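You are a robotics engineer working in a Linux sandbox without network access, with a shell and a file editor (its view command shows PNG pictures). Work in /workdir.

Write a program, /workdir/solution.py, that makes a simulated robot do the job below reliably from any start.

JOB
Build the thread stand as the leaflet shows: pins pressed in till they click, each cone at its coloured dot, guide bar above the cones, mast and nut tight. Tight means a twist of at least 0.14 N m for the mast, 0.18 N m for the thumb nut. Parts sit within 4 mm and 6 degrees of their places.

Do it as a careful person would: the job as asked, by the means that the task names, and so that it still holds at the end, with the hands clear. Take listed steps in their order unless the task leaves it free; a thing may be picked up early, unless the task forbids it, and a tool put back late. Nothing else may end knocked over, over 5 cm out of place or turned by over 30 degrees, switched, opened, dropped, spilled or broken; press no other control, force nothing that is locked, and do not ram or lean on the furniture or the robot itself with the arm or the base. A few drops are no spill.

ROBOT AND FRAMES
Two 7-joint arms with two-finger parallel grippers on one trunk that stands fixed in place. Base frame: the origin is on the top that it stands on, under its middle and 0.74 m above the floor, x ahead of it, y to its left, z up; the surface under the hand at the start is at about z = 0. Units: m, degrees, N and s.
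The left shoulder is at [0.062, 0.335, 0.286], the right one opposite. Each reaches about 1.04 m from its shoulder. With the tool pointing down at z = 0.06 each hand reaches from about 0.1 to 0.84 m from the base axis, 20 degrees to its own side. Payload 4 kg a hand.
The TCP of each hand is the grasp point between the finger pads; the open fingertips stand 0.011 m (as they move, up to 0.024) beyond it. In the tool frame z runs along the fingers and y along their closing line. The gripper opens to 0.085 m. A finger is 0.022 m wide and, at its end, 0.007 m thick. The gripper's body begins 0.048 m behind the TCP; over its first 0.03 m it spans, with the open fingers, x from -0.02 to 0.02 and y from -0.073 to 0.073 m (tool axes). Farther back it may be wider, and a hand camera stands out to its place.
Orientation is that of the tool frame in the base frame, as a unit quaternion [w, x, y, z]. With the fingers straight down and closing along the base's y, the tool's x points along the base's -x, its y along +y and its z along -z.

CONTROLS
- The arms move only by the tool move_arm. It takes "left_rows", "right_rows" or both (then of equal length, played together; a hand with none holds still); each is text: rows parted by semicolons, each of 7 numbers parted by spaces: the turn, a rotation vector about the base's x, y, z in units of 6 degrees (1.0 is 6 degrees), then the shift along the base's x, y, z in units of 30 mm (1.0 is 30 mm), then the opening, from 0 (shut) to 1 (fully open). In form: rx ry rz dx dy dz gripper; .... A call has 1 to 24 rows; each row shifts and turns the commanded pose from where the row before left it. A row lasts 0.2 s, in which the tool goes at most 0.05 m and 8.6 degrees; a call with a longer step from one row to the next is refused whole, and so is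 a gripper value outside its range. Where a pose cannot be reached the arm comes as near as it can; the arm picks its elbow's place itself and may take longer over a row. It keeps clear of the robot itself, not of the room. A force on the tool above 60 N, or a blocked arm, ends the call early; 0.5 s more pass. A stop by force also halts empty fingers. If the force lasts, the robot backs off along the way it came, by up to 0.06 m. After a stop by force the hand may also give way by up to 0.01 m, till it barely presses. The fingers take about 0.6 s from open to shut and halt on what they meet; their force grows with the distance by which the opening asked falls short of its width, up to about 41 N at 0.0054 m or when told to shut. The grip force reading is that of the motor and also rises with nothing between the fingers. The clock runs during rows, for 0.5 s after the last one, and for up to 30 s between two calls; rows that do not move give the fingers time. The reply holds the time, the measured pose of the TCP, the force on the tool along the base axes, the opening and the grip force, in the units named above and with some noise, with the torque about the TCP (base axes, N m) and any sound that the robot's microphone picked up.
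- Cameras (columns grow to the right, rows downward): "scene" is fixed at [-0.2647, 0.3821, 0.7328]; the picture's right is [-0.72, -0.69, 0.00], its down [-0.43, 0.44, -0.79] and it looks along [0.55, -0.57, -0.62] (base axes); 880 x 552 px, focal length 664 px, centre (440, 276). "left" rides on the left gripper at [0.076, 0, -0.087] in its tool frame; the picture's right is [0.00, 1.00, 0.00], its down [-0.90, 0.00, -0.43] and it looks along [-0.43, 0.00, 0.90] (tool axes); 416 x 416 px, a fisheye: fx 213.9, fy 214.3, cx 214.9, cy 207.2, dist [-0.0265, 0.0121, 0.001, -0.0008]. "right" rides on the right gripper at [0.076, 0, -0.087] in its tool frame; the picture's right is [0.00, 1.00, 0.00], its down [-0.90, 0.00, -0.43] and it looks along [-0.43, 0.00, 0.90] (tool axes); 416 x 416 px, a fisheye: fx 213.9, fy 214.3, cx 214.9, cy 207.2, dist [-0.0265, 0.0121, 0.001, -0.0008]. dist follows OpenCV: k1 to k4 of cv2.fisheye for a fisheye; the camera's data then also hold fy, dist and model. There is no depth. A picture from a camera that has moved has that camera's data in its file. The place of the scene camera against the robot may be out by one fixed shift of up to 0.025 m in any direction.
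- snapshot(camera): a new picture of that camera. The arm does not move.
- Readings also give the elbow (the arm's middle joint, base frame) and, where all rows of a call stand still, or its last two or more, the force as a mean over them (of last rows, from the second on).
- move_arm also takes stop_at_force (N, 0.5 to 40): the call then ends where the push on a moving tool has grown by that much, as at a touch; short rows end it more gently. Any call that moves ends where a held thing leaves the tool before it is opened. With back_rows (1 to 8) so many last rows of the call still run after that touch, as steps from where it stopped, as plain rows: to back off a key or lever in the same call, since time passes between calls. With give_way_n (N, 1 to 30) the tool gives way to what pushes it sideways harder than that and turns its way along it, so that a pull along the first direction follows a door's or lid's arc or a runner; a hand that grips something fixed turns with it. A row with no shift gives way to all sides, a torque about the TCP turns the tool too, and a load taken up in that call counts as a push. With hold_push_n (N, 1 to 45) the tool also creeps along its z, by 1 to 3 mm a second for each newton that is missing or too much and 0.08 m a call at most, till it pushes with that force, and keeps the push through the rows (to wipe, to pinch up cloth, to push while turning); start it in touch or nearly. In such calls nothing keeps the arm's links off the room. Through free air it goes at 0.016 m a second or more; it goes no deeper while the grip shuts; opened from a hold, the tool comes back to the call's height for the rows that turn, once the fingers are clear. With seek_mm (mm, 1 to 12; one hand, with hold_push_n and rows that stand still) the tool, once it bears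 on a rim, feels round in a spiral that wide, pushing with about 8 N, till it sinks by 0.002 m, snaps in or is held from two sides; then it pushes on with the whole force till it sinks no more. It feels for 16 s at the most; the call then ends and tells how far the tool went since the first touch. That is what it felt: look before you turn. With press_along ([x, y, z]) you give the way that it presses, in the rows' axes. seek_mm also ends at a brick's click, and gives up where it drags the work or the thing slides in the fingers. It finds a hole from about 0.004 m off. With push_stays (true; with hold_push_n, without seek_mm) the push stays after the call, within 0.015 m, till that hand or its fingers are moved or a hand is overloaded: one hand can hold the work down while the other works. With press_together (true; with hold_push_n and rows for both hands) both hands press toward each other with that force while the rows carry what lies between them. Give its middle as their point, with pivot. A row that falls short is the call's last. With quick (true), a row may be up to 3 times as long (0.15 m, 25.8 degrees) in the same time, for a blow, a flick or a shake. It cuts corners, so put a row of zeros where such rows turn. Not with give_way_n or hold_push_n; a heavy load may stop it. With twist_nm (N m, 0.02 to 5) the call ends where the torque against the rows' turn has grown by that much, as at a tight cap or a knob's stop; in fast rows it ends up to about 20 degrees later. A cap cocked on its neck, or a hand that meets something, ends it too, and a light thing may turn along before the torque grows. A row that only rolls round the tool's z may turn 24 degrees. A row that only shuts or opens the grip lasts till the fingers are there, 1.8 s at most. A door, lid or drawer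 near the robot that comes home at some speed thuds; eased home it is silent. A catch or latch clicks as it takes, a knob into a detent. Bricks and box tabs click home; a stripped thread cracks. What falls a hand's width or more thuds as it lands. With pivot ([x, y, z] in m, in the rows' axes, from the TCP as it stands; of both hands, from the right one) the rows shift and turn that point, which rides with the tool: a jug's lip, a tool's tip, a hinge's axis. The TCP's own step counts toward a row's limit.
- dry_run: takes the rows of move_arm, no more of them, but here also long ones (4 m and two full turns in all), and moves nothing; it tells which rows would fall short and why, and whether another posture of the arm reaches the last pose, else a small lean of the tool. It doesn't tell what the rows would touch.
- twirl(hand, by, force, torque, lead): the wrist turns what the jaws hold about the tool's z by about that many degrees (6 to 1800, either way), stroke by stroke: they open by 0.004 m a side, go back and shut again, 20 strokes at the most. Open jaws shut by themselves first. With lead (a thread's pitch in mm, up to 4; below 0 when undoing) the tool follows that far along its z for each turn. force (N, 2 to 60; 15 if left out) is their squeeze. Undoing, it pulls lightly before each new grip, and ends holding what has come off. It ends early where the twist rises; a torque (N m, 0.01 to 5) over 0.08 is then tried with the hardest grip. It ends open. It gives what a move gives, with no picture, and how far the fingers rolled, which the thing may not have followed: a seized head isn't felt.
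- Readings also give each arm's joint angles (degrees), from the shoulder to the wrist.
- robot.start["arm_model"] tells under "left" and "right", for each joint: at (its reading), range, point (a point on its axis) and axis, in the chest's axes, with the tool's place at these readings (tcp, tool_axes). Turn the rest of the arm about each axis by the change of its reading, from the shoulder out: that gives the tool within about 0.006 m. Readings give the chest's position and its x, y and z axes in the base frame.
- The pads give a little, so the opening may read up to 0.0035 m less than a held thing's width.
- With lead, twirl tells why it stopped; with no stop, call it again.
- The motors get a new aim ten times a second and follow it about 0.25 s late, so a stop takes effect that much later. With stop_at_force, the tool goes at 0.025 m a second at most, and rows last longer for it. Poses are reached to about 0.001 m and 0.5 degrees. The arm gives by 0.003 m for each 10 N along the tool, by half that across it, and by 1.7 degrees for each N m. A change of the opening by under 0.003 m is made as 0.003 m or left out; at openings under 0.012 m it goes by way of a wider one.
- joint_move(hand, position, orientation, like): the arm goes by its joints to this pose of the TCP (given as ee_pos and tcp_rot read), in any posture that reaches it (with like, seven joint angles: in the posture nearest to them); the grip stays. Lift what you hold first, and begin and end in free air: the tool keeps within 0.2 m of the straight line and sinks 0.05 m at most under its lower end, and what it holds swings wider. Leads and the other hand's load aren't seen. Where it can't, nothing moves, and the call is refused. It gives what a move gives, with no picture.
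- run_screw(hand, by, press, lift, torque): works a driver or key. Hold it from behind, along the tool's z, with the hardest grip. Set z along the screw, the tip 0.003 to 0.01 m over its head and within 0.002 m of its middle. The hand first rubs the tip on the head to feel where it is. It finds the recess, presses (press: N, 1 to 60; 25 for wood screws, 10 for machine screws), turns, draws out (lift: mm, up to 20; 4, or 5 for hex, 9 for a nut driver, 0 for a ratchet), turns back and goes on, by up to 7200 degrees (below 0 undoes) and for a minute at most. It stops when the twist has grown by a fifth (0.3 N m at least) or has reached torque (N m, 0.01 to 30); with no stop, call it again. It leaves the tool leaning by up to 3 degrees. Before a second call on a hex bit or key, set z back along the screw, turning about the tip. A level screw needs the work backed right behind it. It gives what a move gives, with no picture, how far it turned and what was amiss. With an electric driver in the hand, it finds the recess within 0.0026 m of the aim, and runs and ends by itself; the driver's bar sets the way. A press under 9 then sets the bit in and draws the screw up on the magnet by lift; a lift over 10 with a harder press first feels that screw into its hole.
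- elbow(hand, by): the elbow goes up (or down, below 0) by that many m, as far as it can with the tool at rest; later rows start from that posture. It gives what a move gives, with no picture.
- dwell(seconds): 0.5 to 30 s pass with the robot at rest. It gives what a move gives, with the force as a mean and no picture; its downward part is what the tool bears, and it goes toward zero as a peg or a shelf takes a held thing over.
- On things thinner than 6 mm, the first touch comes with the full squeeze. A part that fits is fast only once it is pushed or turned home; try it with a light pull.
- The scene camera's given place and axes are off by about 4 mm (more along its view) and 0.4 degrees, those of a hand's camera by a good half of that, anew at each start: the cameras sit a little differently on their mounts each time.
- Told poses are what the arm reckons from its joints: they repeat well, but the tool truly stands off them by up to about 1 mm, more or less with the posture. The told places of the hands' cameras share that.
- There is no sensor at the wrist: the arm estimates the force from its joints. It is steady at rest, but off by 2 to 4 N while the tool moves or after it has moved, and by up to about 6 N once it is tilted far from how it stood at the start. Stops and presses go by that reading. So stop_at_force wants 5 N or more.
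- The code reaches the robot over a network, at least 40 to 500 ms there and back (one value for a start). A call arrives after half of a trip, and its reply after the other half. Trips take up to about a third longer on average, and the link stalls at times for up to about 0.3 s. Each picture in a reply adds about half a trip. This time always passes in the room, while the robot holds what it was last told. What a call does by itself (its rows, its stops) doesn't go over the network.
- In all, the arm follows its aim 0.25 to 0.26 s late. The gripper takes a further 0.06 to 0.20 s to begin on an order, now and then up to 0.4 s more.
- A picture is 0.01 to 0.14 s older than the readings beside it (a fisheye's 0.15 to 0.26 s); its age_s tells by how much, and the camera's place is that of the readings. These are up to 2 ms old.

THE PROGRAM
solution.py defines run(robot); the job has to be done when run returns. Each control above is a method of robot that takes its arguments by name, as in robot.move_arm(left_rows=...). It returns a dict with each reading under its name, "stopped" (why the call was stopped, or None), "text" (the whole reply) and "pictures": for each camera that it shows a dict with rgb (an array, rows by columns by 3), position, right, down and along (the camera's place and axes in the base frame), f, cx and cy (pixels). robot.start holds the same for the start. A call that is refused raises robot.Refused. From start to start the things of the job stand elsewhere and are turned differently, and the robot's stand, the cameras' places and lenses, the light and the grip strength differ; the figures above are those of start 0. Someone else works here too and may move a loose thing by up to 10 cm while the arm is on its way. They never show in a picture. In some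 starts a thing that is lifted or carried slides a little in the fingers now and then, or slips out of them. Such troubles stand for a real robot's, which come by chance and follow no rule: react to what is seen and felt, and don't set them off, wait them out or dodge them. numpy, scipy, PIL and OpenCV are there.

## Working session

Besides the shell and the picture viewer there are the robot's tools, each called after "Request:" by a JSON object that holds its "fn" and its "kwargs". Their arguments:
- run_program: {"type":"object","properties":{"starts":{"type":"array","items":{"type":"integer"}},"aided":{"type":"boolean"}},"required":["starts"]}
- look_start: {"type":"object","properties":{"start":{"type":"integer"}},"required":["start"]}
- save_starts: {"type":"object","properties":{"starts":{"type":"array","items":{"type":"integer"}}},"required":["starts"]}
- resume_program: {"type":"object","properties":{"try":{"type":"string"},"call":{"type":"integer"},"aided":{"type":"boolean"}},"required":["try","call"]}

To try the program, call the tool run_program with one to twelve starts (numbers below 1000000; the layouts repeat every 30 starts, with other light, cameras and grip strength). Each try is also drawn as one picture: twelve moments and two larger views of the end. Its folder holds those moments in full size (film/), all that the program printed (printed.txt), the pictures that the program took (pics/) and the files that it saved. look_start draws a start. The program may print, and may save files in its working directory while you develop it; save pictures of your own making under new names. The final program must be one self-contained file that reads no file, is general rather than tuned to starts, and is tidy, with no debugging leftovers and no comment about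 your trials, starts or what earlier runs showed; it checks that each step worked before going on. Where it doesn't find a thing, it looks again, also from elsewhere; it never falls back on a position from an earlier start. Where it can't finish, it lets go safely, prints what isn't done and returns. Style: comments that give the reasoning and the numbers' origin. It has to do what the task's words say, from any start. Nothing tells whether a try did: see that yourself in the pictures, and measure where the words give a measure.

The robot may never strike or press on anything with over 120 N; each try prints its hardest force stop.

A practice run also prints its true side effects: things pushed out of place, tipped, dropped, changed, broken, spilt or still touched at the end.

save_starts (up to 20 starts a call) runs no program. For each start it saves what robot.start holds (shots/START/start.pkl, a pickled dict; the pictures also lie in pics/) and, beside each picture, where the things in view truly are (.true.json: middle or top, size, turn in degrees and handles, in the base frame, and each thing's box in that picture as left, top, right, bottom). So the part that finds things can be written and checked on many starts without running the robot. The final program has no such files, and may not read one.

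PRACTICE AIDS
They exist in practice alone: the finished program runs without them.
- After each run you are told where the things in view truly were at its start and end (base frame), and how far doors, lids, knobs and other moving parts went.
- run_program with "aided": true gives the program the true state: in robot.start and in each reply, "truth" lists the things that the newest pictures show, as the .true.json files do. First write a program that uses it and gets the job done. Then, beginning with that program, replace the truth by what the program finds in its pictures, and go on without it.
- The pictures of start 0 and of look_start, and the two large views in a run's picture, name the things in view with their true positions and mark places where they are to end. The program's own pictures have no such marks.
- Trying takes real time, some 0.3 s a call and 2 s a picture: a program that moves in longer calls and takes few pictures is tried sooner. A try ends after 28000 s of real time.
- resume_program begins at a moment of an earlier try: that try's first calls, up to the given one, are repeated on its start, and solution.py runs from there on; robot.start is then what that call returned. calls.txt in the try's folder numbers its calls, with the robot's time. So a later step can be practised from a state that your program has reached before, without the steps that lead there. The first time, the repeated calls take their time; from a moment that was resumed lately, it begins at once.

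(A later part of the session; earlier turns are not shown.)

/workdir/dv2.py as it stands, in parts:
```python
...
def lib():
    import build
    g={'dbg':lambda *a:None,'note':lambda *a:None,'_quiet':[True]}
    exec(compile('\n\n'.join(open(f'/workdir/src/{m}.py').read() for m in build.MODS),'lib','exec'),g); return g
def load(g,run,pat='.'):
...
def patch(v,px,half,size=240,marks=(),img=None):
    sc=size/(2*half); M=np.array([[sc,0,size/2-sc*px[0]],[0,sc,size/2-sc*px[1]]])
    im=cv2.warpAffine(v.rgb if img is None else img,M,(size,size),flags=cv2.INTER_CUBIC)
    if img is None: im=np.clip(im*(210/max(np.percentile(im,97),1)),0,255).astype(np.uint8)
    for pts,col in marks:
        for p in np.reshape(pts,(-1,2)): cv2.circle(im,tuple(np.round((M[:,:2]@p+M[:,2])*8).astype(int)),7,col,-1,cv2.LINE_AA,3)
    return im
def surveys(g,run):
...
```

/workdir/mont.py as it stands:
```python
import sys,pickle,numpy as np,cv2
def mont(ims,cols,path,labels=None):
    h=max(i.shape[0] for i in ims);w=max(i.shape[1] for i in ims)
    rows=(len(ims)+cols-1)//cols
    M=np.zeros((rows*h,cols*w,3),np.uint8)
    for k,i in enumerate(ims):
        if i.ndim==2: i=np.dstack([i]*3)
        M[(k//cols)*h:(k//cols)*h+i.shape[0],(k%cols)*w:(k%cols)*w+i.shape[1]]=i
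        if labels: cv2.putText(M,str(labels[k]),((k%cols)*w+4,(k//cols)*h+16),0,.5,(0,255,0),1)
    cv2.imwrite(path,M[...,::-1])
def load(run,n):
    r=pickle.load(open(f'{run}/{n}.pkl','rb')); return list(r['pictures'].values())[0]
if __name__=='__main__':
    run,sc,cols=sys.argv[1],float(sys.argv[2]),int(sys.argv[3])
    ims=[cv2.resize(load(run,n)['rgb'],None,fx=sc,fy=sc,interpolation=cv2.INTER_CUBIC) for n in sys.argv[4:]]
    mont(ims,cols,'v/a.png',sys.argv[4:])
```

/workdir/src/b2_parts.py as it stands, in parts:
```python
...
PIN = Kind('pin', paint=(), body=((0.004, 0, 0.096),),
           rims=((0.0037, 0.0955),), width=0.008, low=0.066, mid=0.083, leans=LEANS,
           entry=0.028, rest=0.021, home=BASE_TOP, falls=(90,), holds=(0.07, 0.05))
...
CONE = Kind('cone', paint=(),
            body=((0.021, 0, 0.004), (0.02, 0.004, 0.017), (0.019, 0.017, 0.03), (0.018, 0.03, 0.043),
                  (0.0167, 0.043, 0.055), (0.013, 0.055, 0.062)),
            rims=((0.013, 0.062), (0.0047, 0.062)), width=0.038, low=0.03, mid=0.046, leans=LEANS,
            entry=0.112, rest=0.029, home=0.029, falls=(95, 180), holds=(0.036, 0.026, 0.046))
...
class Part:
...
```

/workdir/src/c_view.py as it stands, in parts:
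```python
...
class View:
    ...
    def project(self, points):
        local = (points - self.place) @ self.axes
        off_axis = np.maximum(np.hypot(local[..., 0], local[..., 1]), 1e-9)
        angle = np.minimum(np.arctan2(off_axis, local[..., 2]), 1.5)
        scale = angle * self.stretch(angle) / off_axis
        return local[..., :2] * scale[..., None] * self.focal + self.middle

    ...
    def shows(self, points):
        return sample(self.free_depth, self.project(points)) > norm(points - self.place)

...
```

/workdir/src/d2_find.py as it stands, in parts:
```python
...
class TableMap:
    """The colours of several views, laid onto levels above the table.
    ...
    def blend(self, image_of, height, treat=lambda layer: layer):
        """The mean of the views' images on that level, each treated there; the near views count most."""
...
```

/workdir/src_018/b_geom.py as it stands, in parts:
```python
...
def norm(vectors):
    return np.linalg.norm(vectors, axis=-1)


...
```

```bash
cd /workdir && python3 st.py '020_start70' | cut -c1-150; python3 st.py '020_start61' | cut -c1-150| grep -v bar:; grep -h '^hover mast\|^width mast\|^plan' runs/020_start6[45]/log.txt | cut -c1-110 | head -24; for r in 63 68; do grep -B3 'TROUBLE the base is not' runs/020_start$r/log.txt | cut -c1-120; done; python3 lg.py 020_start67 448 545 | grep -v '^  #\|^cone\|^seat\|^cap\|^nut\|^loose' | cut -c1-120 | head -40
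```

```text
020_start70 
   mast: #107 p024 note FAULT aside [ 0.4232 -0.3124  0.0998]
   mast: #110 p024 TROUBLE the part slipped out of the fingers
   mast: #149 p036 note inspect mast 0.32672408 [ 0.3338 -0.3463  0.0114] 88 -90
   mast: #149 p036 note relay 483 right lean 50 50 upright 138 to [ 0.3201 -0.5646  0.2464]
   mast: #157 p037 TROUBLE the fingers did not close on the mast
   mast: #196 p049 note inspect mast 0.31798828 [ 0.3343 -0.3503  0.0114] 88 -91
   mast: #204 p050 TROUBLE the fingers did not close on the mast
   mast: #255 p062 early 0.0417
   mast: #267 p062 slide 11.6043
   mast: 3 touches 41.8 41.6 20.6
   pin at 2: #311 p065 note FAULT aside [ 0.3763 -0.1887  0.1193]
   pin at 2: #314 p065 TROUBLE the part slipped out of the fingers
   pin at 2: #352 p077 note inspect pin 0.5129253 [ 0.369 -0.233  0.004] 90 56
   pin at 2: #364 p078 TROUBLE the part slipped out of the fingers
   pin at 2: #402 p090 note inspect pin 0.5156558 [ 0.3682 -0.2342  0.004 ] 90 55
   pin at 2: #403 p090 TROUBLE the left arm finds no clear way
   pin at 2: #437 p101 note inspect pin 0.4582943 [ 0.3682 -0.2363  0.004 ] 90 57
   pin at 2: #446 p104 note inspect pin 0.4363302 [ 0.3692 -0.234   0.004 ] 90 57
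   pin at 2: #457 p107 note inspect pin 0.20749418 [ 0.5172 -0.7938  0.004 ] 90 116
   pin at 2: #458 p107 TROUBLE the left arm finds no clear way
   pin at 2: #492 p118 note inspect pin 0.4058927 [ 0.3718 -0.2297  0.004 ] 90 56
   pin at 2: #503 p121 note inspect pin 0.0498098 [0.0017 0.3677 0.004 ] 90 138
   pin at 2: #503 p121 TROUBLE the left arm finds no clear way
   pin at 2: #504 p122 TROUBLE the left arm finds no clear way
   pin at 2: #505 p123 note FAILED the pin at socket 2 failed 6 times
020_start61 
   mast: #104 p024 note FAULT slide
   pin at 2: #162 p030 note FAULT astray
   pin at 2: #162 p030 TROUBLE faked
   pin at 2: #175 p031 note down 0.0053 0 [-0.5  0.2  1.2]
   pin at 2: 2 touches 0.3 20.1
   pin at 1: #247 p043 note FAULT slide
   pin at 1: #266 p045 slide 6.0443
   pin at 1: 3 touches 26.3 34.0 21.0
   yellow cone at 2: #351 p054 note FAULT drop [ 0.1973 -0.2975  0.1334]
   yellow cone at 2: #354 p054 TROUBLE the part slipped out of the fingers
   yellow cone at 2: #393 p066 note inspect cone 0.6733734 [ 0.3493 -0.336   0.019 ] 95 170
   yellow cone at 2: #393 p066 note relay 299 left lean -20 65 upright 75 to [0.387  0.0917 0.2544]
   yellow cone at 2: #411 p067 note down -0.0028 9 [-1.3 -1.1 -0.8]
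   yellow cone at 2: #426 p070 note inspect cone 0.76453537 [0.3796 0.0811 0.031 ] 0 0
   cap at 2: #500 p079 note FAULT drop [0.2594 0.0482 0.171 ]
   cap at 2: #503 p079 TROUBLE the part slipped out of the fingers
   cap at 2: #543 p091 note inspect cap 0.5391237 [0.2577 0.0468 0.008 ] 0 0
   cap at 1: #586 p096 note FAULT drop [0.1747 0.1626 0.1683]
   cap at 1: #589 p096 TROUBLE the part slipped out of the fingers
   cap at 1: #627 p108 note inspect cap 0.50823873 [0.172  0.1607 0.008 ] 0 0
plan 8.6304 right 1.7351 [ 0.4682 -0.0437  0.012 ] 0 0
hover mast 0.3518 [-0.712 -0.712] 0.0
width mast 24.0 25.0
plan 159.8154 right 98.7099 [0.3857 0.0877 0.009 ] -10 78
width mast 18.0 12.0
plan 141.7904 right 90.7711 [0.3865 0.0877 0.009 ] -10 78
width mast 18.0 12.0
plan 171.8444 left 117.8795 [0.3855 0.0943 0.009 ] -20 68
width mast 18.0 12.0
plan 155.9855 right 97.1135 [0.3875 0.0878 0.009 ] -10 78
width mast 18.0 12.0
plan 11.4731 right 0.0 [ 0.4475 -0.3517  0.012 ] 0 0
hover mast 0.4012 [-0.7143 -1.1111] 0.0
width mast 24.8 25.0
plan 157.2241 left 102.1427 [ 0.3844 -0.2406  0.009 ] -20 68
width mast 18.0 12.0
  #382 move_arm {left_rows: 3x[0.00000 0.00000 0.00000 0.01008 -0.00735 -0.53305 0.00000]} | t=809.8 p=[0.2805, -0.309, 
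  #384 snap p065 left over seat real=798
base fit 0.2274 [ 0.1751 -0.3501] -0.0537
TROUBLE the base is not where it was
  #539 move_arm {right_rows: 3x[0.00000 0.00000 0.00000 -0.00168 0.00324 -0.53311 0.00000]} | t=1314.3 p=[0.2544, -0.053
  #541 snap p100 right over seat real=1176
base fit 0.2247 [0. 0.] 0.0538
TROUBLE the base is not where it was
note FAULT drop [ 0.3086 -0.4126  0.1792]
TROUBLE the part slipped out of the fingers
base 0.6389779 [0.18  0.008 0.   ] 86.0
base fit 0.4681 [-0.2209  0.4418] -0.1356
bar 0.8198839 [ 0.374 -0.056  0.   ] 89.0
   peak 0.3944 [-0.08  -0.066]
   next 0.3552 [-0.08   0.112]
   peak 0.969 [ 0.314 -0.16 ]
   next 0.4092 [ 0.504 -0.778]
   peak 0.9465 [ 0.316 -0.252]
   next 0.1342 [ 0.592 -0.69 ]
   peak 0.8583 [ 0.196 -0.25 ]
   next 0.2829 [ 0.146 -0.668]
   peak 0.7768 [0.37 0.31]
   peak 0.7211 [0.444 0.286]
   next 0.2745 [ 0.516 -0.058]
   peak 0.7331 [0.252 0.228]
   peak 0.7309 [0.456 0.186]
   peak 0.6968 [0.186 0.32 ]
   peak 0.6516 [ 0.292 -0.05 ]
   next 0.4752 [ 0.59  -0.702]
   peak 0.9514 [0.382 0.212]
   next 0.2801 [ 0.522 -0.268]
pin row [0.442 0.072 0.   ] 82.0
   peak 0.7603 [0.44  0.048]
   peak 0.5435 [0.444 0.098]
   next 0.0031 [0.43  0.002]
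   peak 0.3119 [-0.08   0.334]
   next 0.2179 [-0.08   0.118]
TROUBLE the right arm finds no clear way
base 0.67272717 [0.18  0.008 0.   ] 86.0
base fit 0.4551 [0.4358 0.4358] -0.0669
bar 0.73942983 [ 0.374 -0.056  0.   ] 89.0
   peak 0.378 [-0.05   0.108]
   next 0.3364 [-0.056 -0.05 ]
   peak 0.9533 [ 0.314 -0.16 ]
   next 0.6669 [ 0.542 -0.776]
   peak 0.9165 [ 0.316 -0.252]
   next 0.1088 [ 0.542 -0.776]
   peak 0.8872 [ 0.196 -0.25 ]
```

```bash
cd /workdir && python3 lg.py 020_start70 353 366 | cut -c1-230; for d in runs/01[79]_* runs/020_*; do grep -H -B2 'left the tool' $d/log.txt | grep -v '^--' | tail -30 | sed -E 's/.*start([0-9]+)\/log.txt/\1/; s/position.*like[^|]*//; s/J=\[[^]]*\]//; s/_rows//; s/0\.00000 0\.00000 0\.00000//; s/F=\[[^]]*\]//' | grep 'left the' | cut -c1-150; done
```

```text
  #353 {right: 1x[0.21]} | t=997.3 p=[0.3842, -0.235, 0.1458] F=[-0.7, -1.4, -1.6] w=0.0178 g=0.1 J=[17.2, 17.3, 1.6, 120.4, -1.0, 42.2, -43.8] stop=None []
  #354 joint_move {hand: right, like: [38.9, 21.7, -0.0, 78.6, -0.0, 79.7, -86.9]} | t=1000.6 p=[0.4214, -0.0379, 0.3108] F=[-1.0, -0.9, -1.0] w=0.0178 g=0.1 J=[40.3, 21.6, 2.2, 78.7, -0.8, 79.7, -86.1] stop=None []
  #355 dry {'right': '6x[0.00 0.00 -1.19 0.21]'} every row is in reach
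  #356 {right: 7x[0.00 0.00 -0.78 0.21]} | t=1003.3 p=[0.4218, -0.0384, 0.1451] F=[-0.2, -0.9, -0.8] w=0.0178 g=0.0 J=[38.8, 30.9, 0.2, 96.8, -0.2, 52.4, -86.5] stop=None []
  #358 snap p078 right hover pin real=876
tint 0.1526067
hover pin 0.3796 [-0.3127 -0.0746] 0.0
  #359 {right: 1x[-0.01 0 0.00 0.21]} | t=1006.6 p=[0.4218, -0.0381, 0.1456] F=[-0.2, -1.0, -0.9] w=0.0178 g=0.0 J=[38.8, 30.8, 0.2, 96.8, -0.2, 52.4, -86.6] stop=None []
  #360 {right: 13x[0.00 0.00 -0.12 0.21], stop_at_force: 6} | t=1010.2 p=[0.4218, -0.0382, 0.0957] F=[-1.1, -0.7, -0.6] w=0.0178 g=0.1 J=[39.0, 35.4, 0.4, 99.9, -0.4, 44.7, -86.4] stop=None []
  #361 {right: 1x[0.00]} | t=1011.8 p=[0.4219, -0.0381, 0.0962] F=[-1.2, -0.8, -0.4] w=0.0081 g=37.2 J=[39.0, 35.3, 0.4, 99.9, -0.4, 44.7, -86.4] stop=None []
width pin 8.1 8.0
  #362 {right: 4x[0.00 0.00 0.25 0.00]} | t=1013.5 p=[0.4216, -0.0379, 0.1266] F=[-0.3, 0.2, -2.4] w=0.0078 g=37.0 J=[39.1, 32.5, 0.5, 98.2, -0.4, 49.3, -86.4] stop=None []
  #363 {right: 10x[0.00 0.00 0.61 0.00]} | t=1016.6 p=[0.4212, -0.0382, 0.3113] F=[0.5, -1.5, -0.8] w=0.0078 g=36.9 J=[39.5, 21.6, 1.1, 78.7, -0.4, 79.8, -86.4] stop=None []
  #364 joint_move {hand: right, like: [53.1, 1.2, -0.0, 106.2, -0.0, 72.6, -113.1]} | t=1019.1 p=[0.2661, -0.073, 0.3072] F=[-0.9, -1.1, -2.8] w=0.0 g=30.0 J=[48.9, 3.6, -2.2, 102.8, 0.1, 73.2, -109.5] stop=stopped (right hand): t
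TROUBLE the part slipped out of the fingers
  #366 snap p079 right trouble real=891
23:  #439 move_arm {right: 10x[ 0.00000 0.00000 0.63333 0.00000]} | t=787.7 p=[0.138, 0.1391, 0.2474]  w=0.0364 g=2.3  stop=stopped in row 10 (right h
5:  #748 move_arm {left: 10x[ 0.00000 0.00000 0.63333 0.00000]} | t=1265.3 p=[0.1506, -0.2146, 0.2396]  w=0.0 g=31.4  stop=stopped in row 10 (left han
5:  #871 move_arm {left: 10x[ 0.00000 0.00000 0.63333 0.00000]} | t=1504.7 p=[0.3828, -0.2589, 0.2088]  w=0.0 g=31.0  stop=stopped in row 9 (left hand
53:  #272 move_arm {left: 10x[ 0.00000 0.00000 0.61667 0.00000]} | t=553.9 p=[0.4309, -0.2372, 0.2264]  w=0.0 g=29.5  stop=stopped in row 6 (left hand
62:  #459 move_arm {left: 4x[ 0.00000 0.00000 0.25000 0.00000]} | t=986.0 p=[0.2823, -0.1884, 0.0871]  w=0.0 g=34.0  stop=stopped in row 4 (left hand)
62:  #462 move_arm {left: 5x[ 0.00000 0.00000 1.25227 0.00000]} | t=989.2 p=[0.2821, -0.1882, 0.1527]  w=0.0 g=32.8  stop=stopped in row 2 (left hand)
62:  #512 move_arm {left: 10x[ 0.00000 0.00000 0.63333 0.00000]} | t=1112.6 p=[0.2846, -0.1901, 0.1943]  w=0.0 g=35.0  stop=stopped in row 6 (left han
68:  #396 move_arm {right: 10x[ 0.00000 0.00000 0.63333 0.00000]} | t=957.7 p=[0.1485, 0.1342, 0.1936]  w=0.0 g=30.6  stop=stopped in row 8 (right han
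68:  #687 move_arm {right: 24x[ 0.00000 0.00000 -0.16511 0.00000], stop_at_force: 6} | t=1693.0 p=[0.3579, -0.011, 0.1653]  w=0.0 g=20.7  stop=stopped
68:  #769 move_arm {right: 10x[ 0.00000 0.00000 0.63333 0.00000]} | t=1891.9 p=[0.3825, -0.5463, 0.1643]  w=0.0 g=28.5  stop=stopped in row 5 (right h
68:  #1174 move_arm {left: 10x[ 0.00000 0.00000 0.63333 0.00000]} | t=2873.6 p=[0.3326, -0.2156, 0.2495]  w=0.0 g=32.0  stop=stopped in row 10 (left h
70:  #364 joint_move {hand: right, | t=1019.1 p=[0.2661, -0.073, 0.3072]  w=0.0 g=30.0  stop=stopped (right hand): the held thing left the tool; the c
```

```bash
cd /workdir && cat > /tmp/t16.py <<'E'
import sys; sys.path.insert(0,'/workdir')
from dv2 import *
g=lib(); globals().update({k:v for k,v in g.items() if not k.startswith('__')})
ims=[]
for run,idx,part,true in [('020_start67',1,Part(CONE,np.zeros(3),colour='red'),(0.355,-0.673,0.018)),('020_start70',-1,Part(PIN,np.zeros(3)),(0.212,-0.056,0.02))]:
    SS=[S for S in surveys(g,run) if len(S)>=7]; S=SS[idx]; table=TableMap(S)
    rgb=np.dstack([table.blend(lambda v:(v.rgb[...,c]/v.camera.wood[c]).astype(np.float32),0.018) for c in range(3)])*[170,130,85]
    paint=table.blend(lambda v:v.paint(part),0.019)
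    a=np.clip(rgb,0,255).astype(np.uint8)[::-1,::-1]; b=np.repeat((paint*255).astype(np.uint8)[::-1,::-1,None],3,2)
    t=np.array(true); near=sorted([v for v in S if v.shows(t[None])[0]],key=lambda v:norm(v.place-t))[:2]
    ims.append(np.hstack([a,b[:,-330:] if part.kind is CONE else b[:,150:480],np.vstack([patch(v,v.project(t),40,185) for v in near])]))
cv2.imwrite('v/a.png',np.vstack(ims)[...,::-1])
E
python3 /tmp/t16.py
```

```text
(no output)
```

View /workdir/v/a.png

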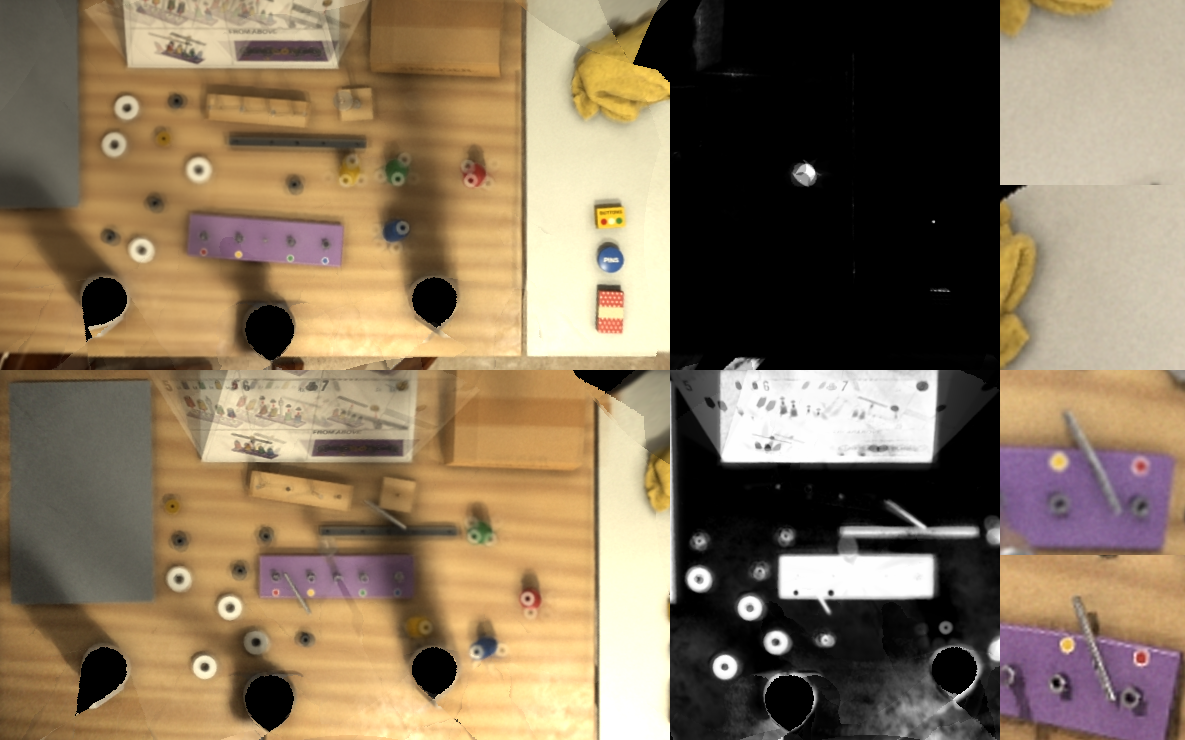

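```bash
cd /workdir && cat > /tmp/t16.py <<'E'
import sys; sys.path.insert(0,'/workdir')
from dv2 import *
g=lib(); globals().update({k:v for k,v in g.items() if not k.startswith('__')})
ims=[]
for run,k0,part,true in [('020_start67',78,Part(CONE,np.zeros(3),colour='red'),(0.355,-0.673,0.018))]:
    S=[S for S in surveys(g,run) if len(S)>=7 and S[0].k>=k0][0]; table=TableMap(S)
    rgb=np.dstack([table.blend(lambda v:(v.rgb[...,c]/v.camera.wood[c]).astype(np.float32),0.018) for c in range(3)])*[170,130,85]
    a=np.clip(rgb,0,255).astype(np.uint8)[::-1,::-1]
    t=np.array(true); near=sorted([v for v in S if v.shows(t[None])[0]],key=lambda v:norm(v.place-t))[:2]
    ims.append(np.hstack([a,np.vstack([patch(v,v.project(t),40,185) for v in near])]))
cv2.imwrite('v/a.png',np.vstack(ims)[...,::-1])
E
python3 /tmp/t16.py
```

```text
(no output)
```

View /workdir/v/a.png

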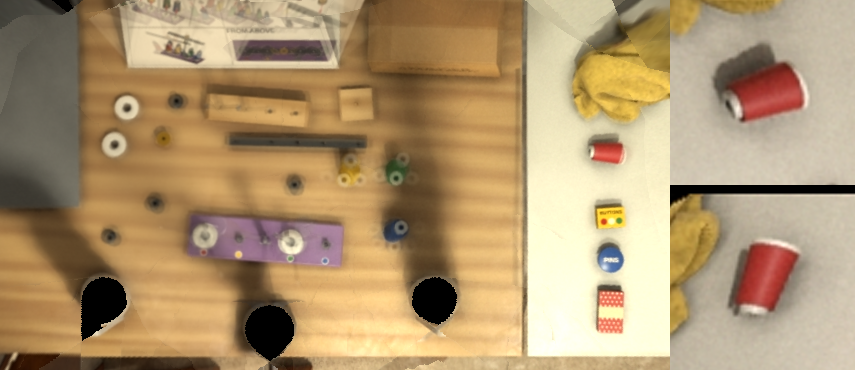

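```bash
cd /workdir && cat > /tmp/t17.py <<'E'
import sys; sys.path.insert(0,'/workdir')
from dv2 import *
g=lib(); globals().update({k:v for k,v in g.items() if not k.startswith('__')})
V=[v for v in load(g,'019_start53','^close pin|^hover pin') if 57<=v.k<=60]
ims=[patch(v,v.project(np.array([0.486,-0.2463,0.004])),75 if v.k<60 else 110,400) for v in V[1:]]
cv2.imwrite('v/a.png',np.hstack(ims)[...,::-1])
E
python3 /tmp/t17.py; python3 lg.py 019_start53 361 385 | grep -v '^  #' | cut -c1-100
```

```text
base fit 0.2991 [-1.9942 -0.3988] -0.0816
touch pin [ 0.7052  0.1811 18.8827] [-2.1 -0.8 -1. ] False
press 0.0731 [-2.4  1.8  1. ] False
press 0.073 [-3.2  2.1  3.6] False
press 0.0727 [-3.4  2.3  5.4] False
press 0.0721 [-3.1  2.7  7.7] False
press 0.0713 [-3.4  3.   9. ] False
press 0.0684 [-3.5  2.1  7.1] True
click True
===== seat at socket 2
plan 97.9533 left 11.8225 [0.212 0.014 0.   ] 36 36
hover seat 0.515 [1.2984 0.6492] 0.0
```

View /workdir/v/a.png

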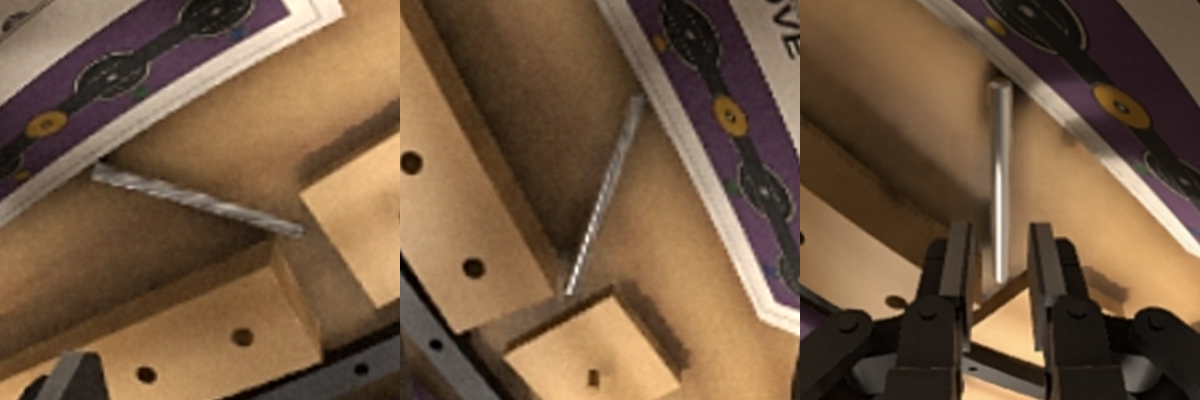

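```bash
cd /workdir && wc -l src/* && cat build.py && cat src/a_head.py src/b_geom.py src/b2_parts.py
```

```text
    24 src/a_head.py
   177 src/b2_parts.py
   198 src/b_geom.py
   149 src/c_view.py
   261 src/d2_find.py
   260 src/d_fit.py
   154 src/e_arm.py
   230 src/f_plan.py
   246 src/g_place.py
   462 src/h_job.py
    53 src/x_drop.py
    22 src/x_elbow.py
    67 src/x_faults.py
     5 src/x_surv2.py
    52 src/x_survey.py
    45 src/z_dev.py
  2405 total
import sys,re
MODS=['a_head','b_geom','b2_parts','c_view','d_fit','d2_find','e_arm','f_plan','g_place','h_job']
def build(final=False,extra=()):
    src='\n\n'.join(open(f'/workdir/src/{m}.py').read() for m in MODS+([] if final else ['z_dev'])+list(extra))
    if final: src=''.join(l for l in src.splitlines(True) if not l.rstrip().endswith('# dev'))
    return src
if __name__=='__main__':
    a=sys.argv[1:]; final='final' in a
    src=build(final,[x for x in a if x!='final']); compile(src,'solution.py','exec'); open('/workdir/solution.py','w').write(src); print(len(src.splitlines()),'lines')
"""Builds the thread stand in the leaflet's order: mast, pins, seats, cones, caps, bar, nut.

Everything is found with the two hand cameras, which are first calibrated on the base's dots.
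Lengths are in metres, angles in degrees, forces in newtons.
"""
import itertools
import re
from collections import Counter
from contextlib import suppress
from dataclasses import dataclass, field
from functools import cached_property

import cv2
import numpy as np
from scipy.optimize import least_squares
from scipy.spatial.transform import Rotation

UP = np.array([0.0, 0.0, 1.0])
LEVEL = np.array([1.0, 1.0, 0.0])      # takes the height out of a vector
HANDS = ('left', 'right')


class Trouble(Exception):
    """A step did not work; the caller looks again and retries, or gives up."""
# ---------------------------------------------------------------- geometry

def turn(axis, degrees):
    """Rotation matrices about 'x', 'y' or 'z' for an angle or an array of angles."""
    angle = np.radians(np.asarray(degrees, float))
    i, j = {'x': (1, 2), 'y': (2, 0), 'z': (0, 1)}[axis]
    out = np.zeros(angle.shape + (3, 3)) + np.eye(3)
    out[..., i, i] = out[..., j, j] = np.cos(angle)
    out[..., j, i] = np.sin(angle)
    out[..., i, j] = -np.sin(angle)
    return out


def wrap(degrees, period=360.0):
    return (degrees + period / 2) % period - period / 2


def norm(vectors):
    return np.linalg.norm(vectors, axis=-1)


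def unit(vectors):
    return vectors / np.maximum(norm(vectors), 1e-12)[..., None]


def frame_along(axis):
    """Some frame whose z is the given direction."""
    z = unit(np.asarray(axis, float))
    x = unit(np.cross([0, 1, 0] if abs(z[1]) < 0.9 else [1, 0, 0], z))
    return np.column_stack([x, np.cross(z, x), z])


def tool_frame(yaw, tilt=0.0):
    """Fingers down, camera toward -x; then leant by tilt (camera on top) and turned by yaw."""
    return turn('z', yaw) @ turn('y', tilt) @ np.diag([-1.0, 1.0, -1.0])


@dataclass
class Solid:
    """An obstacle: a box, or a cylinder about its frame's z."""
    centre: np.ndarray
    half: tuple
    frame: np.ndarray
    round: bool = False

    def distance(self, points):
        local = np.abs((points - self.centre) @ self.frame)
        if self.round:
            over = np.stack([np.hypot(local[..., 0], local[..., 1]), local[..., 2]], -1)
        else:
            over = local
        over = over - self.half
        return norm(np.maximum(over, 0)) + np.minimum(over.max(-1), 0)


def box(centre, half, frame=np.eye(3)):
    return Solid(np.asarray(centre, float), tuple(half), frame)


def rod(start, end, radius):
    start, end = np.asarray(start, float), np.asarray(end, float)
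    return Solid((start + end) / 2, (radius, norm(end - start) / 2), frame_along(end - start), True)


def clearance(centres, radii, solids):
    """Least gap between sets of balls (centres: ... x balls x 3) and the solids, up to 0.1 m."""
    gap = np.full(centres.shape[:-2], 0.1)
    low, high = centres.reshape(-1, 3).min(0), centres.reshape(-1, 3).max(0)
    for solid in solids:
        apart = norm(solid.centre - np.clip(solid.centre, low, high))
        if apart < norm(solid.half) + radii.max() + 0.1:
            gap = np.minimum(gap, (solid.distance(centres) - radii).min(-1))
    return gap


# ---------------------------------------------------------------- the robot's shape

# Link lengths and joint ranges as robot.start['arm_model'] gives them. The links' small sideways
# offsets are left out, which costs up to 15 mm: good enough to choose postures and to keep the
# arm's links clear, while the hand's own clearance is always worked out from its exact pose.
SIDE = {'left': 1, 'right': -1}
UPPER_ARM, FOREARM, WRIST_TO_TCP = 0.4208, 0.3143, 0.3095
JOINT_LOW = np.array([-175, -126, -175, 2, -175, -117, -175.0])
JOINT_HIGH = np.array([175, 126, 175, 145, 175, 117, 175.0])
FULL_OPENING = 0.085
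FINGER_HALF_WIDTH = 0.011


def shoulder(hand):
    return np.array([0.06, 0.33 * SIDE[hand], 0.2858])


def forward(hand, joints):
    """Elbow, wrist, TCP and tool frame for joint angles (... x 7)."""
    q = np.moveaxis(np.asarray(joints, float), -1, 0)
    side = SIDE[hand]
    frame = turn('z', -side * q[0]) @ turn('y', q[1])
    elbow = shoulder(hand) + UPPER_ARM * frame[..., 2]
    frame = frame @ turn('z', side * q[2]) @ turn('y', q[3])
    wrist = elbow + FOREARM * frame[..., 2]
    frame = frame @ turn('z', side * q[4]) @ turn('y', q[5]) @ turn('z', side * q[6] + 180)
    return elbow, wrist, wrist + WRIST_TO_TCP * frame[..., 2], frame


def split_zyz(frame, flip):
    """Angles a, b, c with frame = Rz(a) Ry(b) Rz(c); flip picks the solution with b < 0."""
    first = np.degrees(np.arctan2(frame[..., 1, 2], frame[..., 0, 2]))
    bend = np.degrees(np.arccos(np.clip(frame[..., 2, 2], -1, 1)))
    last = np.degrees(np.arctan2(frame[..., 2, 1], -frame[..., 2, 0]))
    return wrap(first + 180 * flip), np.where(flip, -bend, bend), wrap(last + 180 * flip)


def inverse(hand, tcp, frame, swivel=0.0, flip=False):
    """Joint angles for TCP poses, with the elbow swung by swivel out of its highest place.

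    Beyond reach the elbow comes out straight, which lies outside its range.
    """
    reach = tcp - WRIST_TO_TCP * frame[..., 2] - shoulder(hand)
    length = np.clip(norm(reach), 0.15, UPPER_ARM + FOREARM - 1e-5)[..., None]
    along = unit(reach)
    foot = (UPPER_ARM ** 2 - FOREARM ** 2 + length ** 2) / (2 * length)
    rise = unit(UP - along * along[..., 2:])
    swivel = np.radians(swivel)[..., None]
    rise = np.cos(swivel) * rise + np.sin(swivel) * np.cross(along, rise)
    upper = unit(along * foot + rise * np.sqrt(UPPER_ARM ** 2 - foot ** 2))
    fore = unit(along * length - upper * UPPER_ARM)
    hinge = unit(np.cross(upper, fore))
    first = np.stack([np.cross(hinge, upper), hinge, upper], -1)
    a1, q2, a3 = split_zyz(first, first[..., 2, 0] > 0)
    q4 = np.degrees(np.arccos(np.clip((upper * fore).sum(-1), -1, 1)))
    rest = np.swapaxes(first @ turn('y', q4), -1, -2) @ frame @ turn('z', 180)
    a5, q6, a7 = split_zyz(rest, flip)
    side = SIDE[hand]
    return np.stack(np.broadcast_arrays(-side * a1, q2, side * a3, q4, side * a5, q6, side * a7), -1)


def joint_margin(joints):
    return np.minimum(joints - JOINT_LOW, JOINT_HIGH - joints).min(-1)


def fingertip(width):
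    """How far the fingertips stand beyond the TCP: they swing on links 57 mm long."""
    return np.sqrt(0.05715 ** 2 - (width / 2 - 0.0052) ** 2) - 0.0323


def hand_balls(width, closing_to=None):
    """Balls (x, y, z, radius; tool frame) that cover the gripper, its cameras and the wrist.

    The outline is measured in pictures of the gripper, in mm.
    """
    y, z = 500 * width, 1000 * fingertip(width if closing_to is None else closing_to)
    finger = [(x, y + 3.5, z - 4, 4) for x in (-7.5, 0, 7.5)]
    finger += [(x, y + r - 1, z - back, r) for x in (-5, 5) for back, r in ((14, 6), (25, 7))]
    finger += [(0, y + 11, z - 37, 12), (0, y + 18, z - 51, 14)]
    finger += [(x, 30 + 0.5 * y, -57, 15) for x in (-5, 5)]
    finger += [(x, 44 + 0.3 * y, -80, 16) for x in (-5, 5)]
    finger += [(0, 13, -68, 21), (-41, 7, -101, 16), (-41, 7, -114, 16), (55, 28, -153, 24)]
    balls = finger + [(x, -side, back, r) for x, side, back, r in finger]
    balls += [(0, 0, -112, 38), (0, 0, -135, 39), (82, 0, -100, 21), (52, 0, -115, 14)]
    balls += [(55, 0, -153, 24)] + [(0, 0, -back, 46) for back in (170, 205, 240, 275)]
    return np.array(balls) / 1000


def placed(balls, tcp, frame):
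    """Centres of tool-frame balls at the given poses."""
    return tcp[..., None, :] + balls[:, :3] @ np.swapaxes(frame, -1, -2)


def link_balls(hand, joints):
    """Balls along the forearm and the outer half of the upper arm; 60 mm covers the housings."""
    elbow, wrist = (point[..., None, :] for point in forward(hand, joints)[:2])
    upper = shoulder(hand) + np.linspace(0.45, 1, 5)[:, None] * (elbow - shoulder(hand))
    fore = elbow + np.linspace(0.2, 1, 5)[:, None] * (wrist - elbow)
    return np.concatenate([upper, fore], -2), np.full(10, 0.06)


def arm_solids(hand, joints):
    """An arm as an obstacle for the other one."""
    elbow, wrist, tcp, _ = forward(hand, joints)
    return [rod(shoulder(hand), elbow, 0.07), rod(elbow, wrist, 0.07), rod(wrist, tcp, 0.1)]


def trunk_solids():
    """The two arms' pedestals and the camera post between them, as the pictures show them."""
    solids = [rod([0, 0, 0], [0, 0, 0.08], 0.052), rod([0, 0, 0], [0, 0, 0.15], 0.035),
              box([-0.01, 0, 0.14], (0.085, 0.03, 0.018)),
              rod([0.01, 0, 0.15], [-0.25, 0, 0.9], 0.03)]
    for hand in HANDS:
        x, y, z = shoulder(hand)
        solids += [rod([x, y, 0], [x, y, z], 0.05), box([x - 0.05, y, 0.04], (0.03, 0.04, 0.04)),
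                   rod([x, y, z - 0.05], [x, y, z + 0.06], 0.072)]
    return solids


def trunk_balls():
    """The same, roughly, as balls: for what they hide from a camera."""
    balls = [(0, 0, 0.03, 0.05), (0, 0, 0.08, 0.04)] + [(x, 0, 0.14, 0.028) for x in (-0.06, -0.02, 0.02, 0.05)]
    return balls + [(*shoulder(hand)[:2], z, 0.046) for hand in HANDS for z in np.arange(0.03, 0.32, 0.04)]
# ---------------------------------------------------------------- the kit
# All sizes were measured in the hand cameras' pictures or felt with the fingers.

BASE_HALF = (0.155, 0.0425)
BASE_TOP = 0.016
SOCKETS = (-0.122, -0.052, 0.052, 0.122)      # along the base
SOCKET_TOP = 0.027
DOT_SIDE = -0.032                             # each socket's dot lies this far across the base
PIN_SPACING = 0.05                            # in the block that the pins come in
BLOCK_TOP = 0.05
PIN_FOOT, MAST_FOOT = 0.005, 0.012            # heights at which they stand in their holders
LEAFLET_HALF = 0.215
CONE_COLOURS = ('red', 'yellow', 'green', 'blue')


@dataclass(frozen=True)
class Kind:
    name: str
    paint: tuple     # names in COLOURS; none for steel, and a cone has its thread's
    body: tuple      # stacked cylinders: (radius, lower end, upper end) from the part's foot
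    rims: tuple      # circles that show as edges: (radius, height)
    width: float     # where it is gripped
    low: float       # the fingertips stay this far above its foot
    mid: float       # the height on its axis that lies on the pads' middle line
    leans: tuple     # of the tool as it fits the part, the best first
    entry: float     # height of its foot above the table where it meets its pin, stud or socket
    rest: float      # where it comes to bear, before any pressing or screwing
    home: float      # and where it ends
    falls: tuple = ()    # tilts at which its shape lets it lie
    holds: tuple = ()    # heights on its axis at which a fallen one is gripped, the best first

    @property
    def height(self):
        return self.body[-1][2]


LEANS = (0, 12, -12, 24, -24, 36, -36)
MAST = Kind('mast', paint=(),
            body=((0.009, 0, 0.012), (0.006, 0.012, 0.124), (0.0125, 0.124, 0.15), (0.003, 0.15, 0.172)),
            rims=((0.0125, 0.15),), width=0.025, low=0.128, mid=0.14, leans=LEANS[:5],
            entry=0.030, rest=0.020, home=BASE_TOP, falls=(88.4,), holds=(0.1, 0.08))
PIN = Kind('pin', paint=(), body=((0.004, 0, 0.096),),
           rims=((0.0037, 0.0955),), width=0.008, low=0.066, mid=0.083, leans=LEANS,
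           entry=0.028, rest=0.021, home=BASE_TOP, falls=(90,), holds=(0.07, 0.05))
# A seat goes 96 mm down its pin, which passes the palm only if the tool leans by 27 degrees or more.
SEAT = Kind('seat', paint=('white', 'grey'), body=((0.024, 0, 0.013),),
            rims=((0.0235, 0.013), (0.009, 0.013)), width=0.047, low=0.003, mid=0.016, leans=(36, 43, 30, 50),
            entry=0.112, rest=BASE_TOP, home=BASE_TOP)
# The thread tapers from 21 to 16 mm of radius, between a white foot and a white top.
CONE = Kind('cone', paint=(),
            body=((0.021, 0, 0.004), (0.02, 0.004, 0.017), (0.019, 0.017, 0.03), (0.018, 0.03, 0.043),
                  (0.0167, 0.043, 0.055), (0.013, 0.055, 0.062)),
            rims=((0.013, 0.062), (0.0047, 0.062)), width=0.038, low=0.03, mid=0.046, leans=LEANS,
            entry=0.112, rest=0.029, home=0.029, falls=(95, 180), holds=(0.036, 0.026, 0.046))
CAP = Kind('cap', paint=('black', 'grey'), body=((0.016, 0, 0.0025), (0.012, 0.0025, 0.005), (0.0088, 0.005, 0.016)),
           rims=((0.016, 0.003), (0.0085, 0.016), (0.0043, 0.016)), width=0.017, low=0.0065, mid=0.016, leans=LEANS,
           entry=0.112, rest=0.091, home=0.091, falls=(117, 180), holds=(0.0012,))
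BAR = Kind('bar', paint=('black', 'grey'), body=((0.009, 0, 0.012),),
           rims=((0.0035, 0.012),), width=0.018, low=0.003, mid=0.014, leans=(0, 12, 24),
           entry=0.188, rest=0.166, home=0.166)
NUT = Kind('nut', paint=('yellow',), body=((0.0135, 0, 0.016),),
           rims=((0.0135, 0.016), (0.003, 0.016)), width=0.027, low=0.004, mid=0.014, leans=(0,),
           entry=0.188, rest=0.184, home=0.178, falls=(90,), holds=(0.008,))
STEEL = (MAST, PIN)
BAR_HALF = (0.138, 0.009, 0.006)


@dataclass(eq=False)
class Part:
    kind: Kind
    foot: np.ndarray
    frame: np.ndarray = field(default_factory=lambda: np.eye(3))
    colour: str = ''

    def at(self, point):
        return self.foot + point @ self.frame.T

    @property
    def middle(self):
        return self.at(UP * self.kind.height / 2)

    @property
    def yaw(self):
        """Of the bar's length, or of the way that a fallen part's top points."""
        return np.degrees(np.arctan2(-self.frame[0, 1], self.frame[1, 1]))

    @property
    def tilt(self):
        return np.degrees(np.arccos(np.clip(self.frame[2, 2], -1, 1)))

    @property
    def fallen(self):
        return self.tilt > 45

    @property
    def span(self):
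        """The heights of its lowest and its highest point."""
        heights = [self.at(UP * end)[2] + side * radius * norm(self.frame[:2, 2])
                   for radius, *ends in self.kind.body for end in ends for side in (-1, 1)]
        return min(heights), max(heights)

    def carried(self, origin, frame=np.eye(3)):
        """The same part in the frame that this origin and frame are given in."""
        return Part(self.kind, origin + frame @ self.foot, frame @ self.frame, self.colour)

    def resting(self, spot, tilt, yaw):
        """The same part on the table, with its middle above the spot."""
        part = Part(self.kind, np.zeros(3), turn('z', yaw) @ turn('y', tilt), self.colour)
        return part.carried((spot - part.middle) * LEVEL - part.span[0] * UP)

    def solids(self):
        if self.kind is BAR:
            return [box(self.middle, BAR_HALF, self.frame)]
        return [rod(self.at(UP * low), self.at(UP * high), radius) for radius, low, high in self.kind.body]

    def balls(self):
        """Balls (x, y, z, radius) that fill out the part."""
        if self.kind is BAR:
            balls = np.array([(x, 0, 0.006, 0.01) for x in np.linspace(-0.13, 0.13, 15)])
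        else:
            balls = np.array([(0, 0, z, radius) for radius, low, high in self.kind.body
                              for z in np.linspace(low, high, int((high - low) / 0.015) + 3)[1:-1]])
        return np.column_stack([self.at(balls[:, :3]), balls[:, 3]])


@dataclass
class Base:
    middle: np.ndarray
    yaw: float

    def at(self, along, across=0.0, height=0.0):
        return self.middle + turn('z', self.yaw) @ [along, across, height]

    def solids(self):
        plate = box(self.at(0, 0, BASE_TOP / 2), (*BASE_HALF, BASE_TOP / 2), turn('z', self.yaw))
        sockets = [rod(self.at(along), self.at(along, 0, SOCKET_TOP), 0.008) for along in SOCKETS]
        return [plate, rod(self.at(0), self.at(0, 0, MAST.entry), 0.003)] + sockets


@dataclass(frozen=True)
class Step:
    """A part and its place along the base."""
    kind: Kind
    along: float = 0.0
    colour: str = ''

    def __str__(self):
        where = f' at socket {SOCKETS.index(self.along) + 1}' if self.along else ''
        return f'{self.colour} {self.kind.name}{where}'.strip()

    def part(self, base, height=None):
        foot = base.at(self.along, 0, self.kind.home if height is None else height)
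        return Part(self.kind, foot, turn('z', base.yaw), self.colour)


def under_leaflet(leaflet):
    edge, frame = leaflet[0], turn('z', leaflet[1])
    return box(edge + frame @ [0.1, 0, 0], (0.1, LEAFLET_HALF, 0.1), frame)


def furniture(leaflet):
    """The leaflet, which leans back by 31 degrees; and, less sure, the carton beside it and the wall."""
    edge, frame = leaflet[0], turn('z', leaflet[1])
    sheet = box(edge + frame @ [0.08, 0, 0.133], (0.004, LEAFLET_HALF + 0.01, 0.157), frame @ turn('y', 31))
    carton = box(edge + frame @ [0.09, -LEAFLET_HALF - 0.2, 0.045], (0.09, 0.17, 0.045), frame)
    return sheet, [carton, box([edge[0] + 0.29, 0, 1], (0.1, 2, 1))]


def holders(parts):
    """The wooden plate under the mast and the block under the pins; both stay when the parts are gone."""
    solids = [rod(part.foot - MAST_FOOT * UP, part.foot, 0.04) for part in parts if part.kind is MAST]
    pins = [part.foot * LEVEL for part in parts if part.kind is PIN]
    if len(pins) > 1:
        first, last = max(itertools.combinations(pins, 2), key=lambda ends: norm(ends[0] - ends[1]))
        yaw = np.degrees(np.arctan2(*(last - first)[1::-1]))
        solids.append(box((first + last) / 2, (norm(last - first) / 2 + 0.028, 0.022, 0.025), turn('z', yaw)))
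    return solids
```

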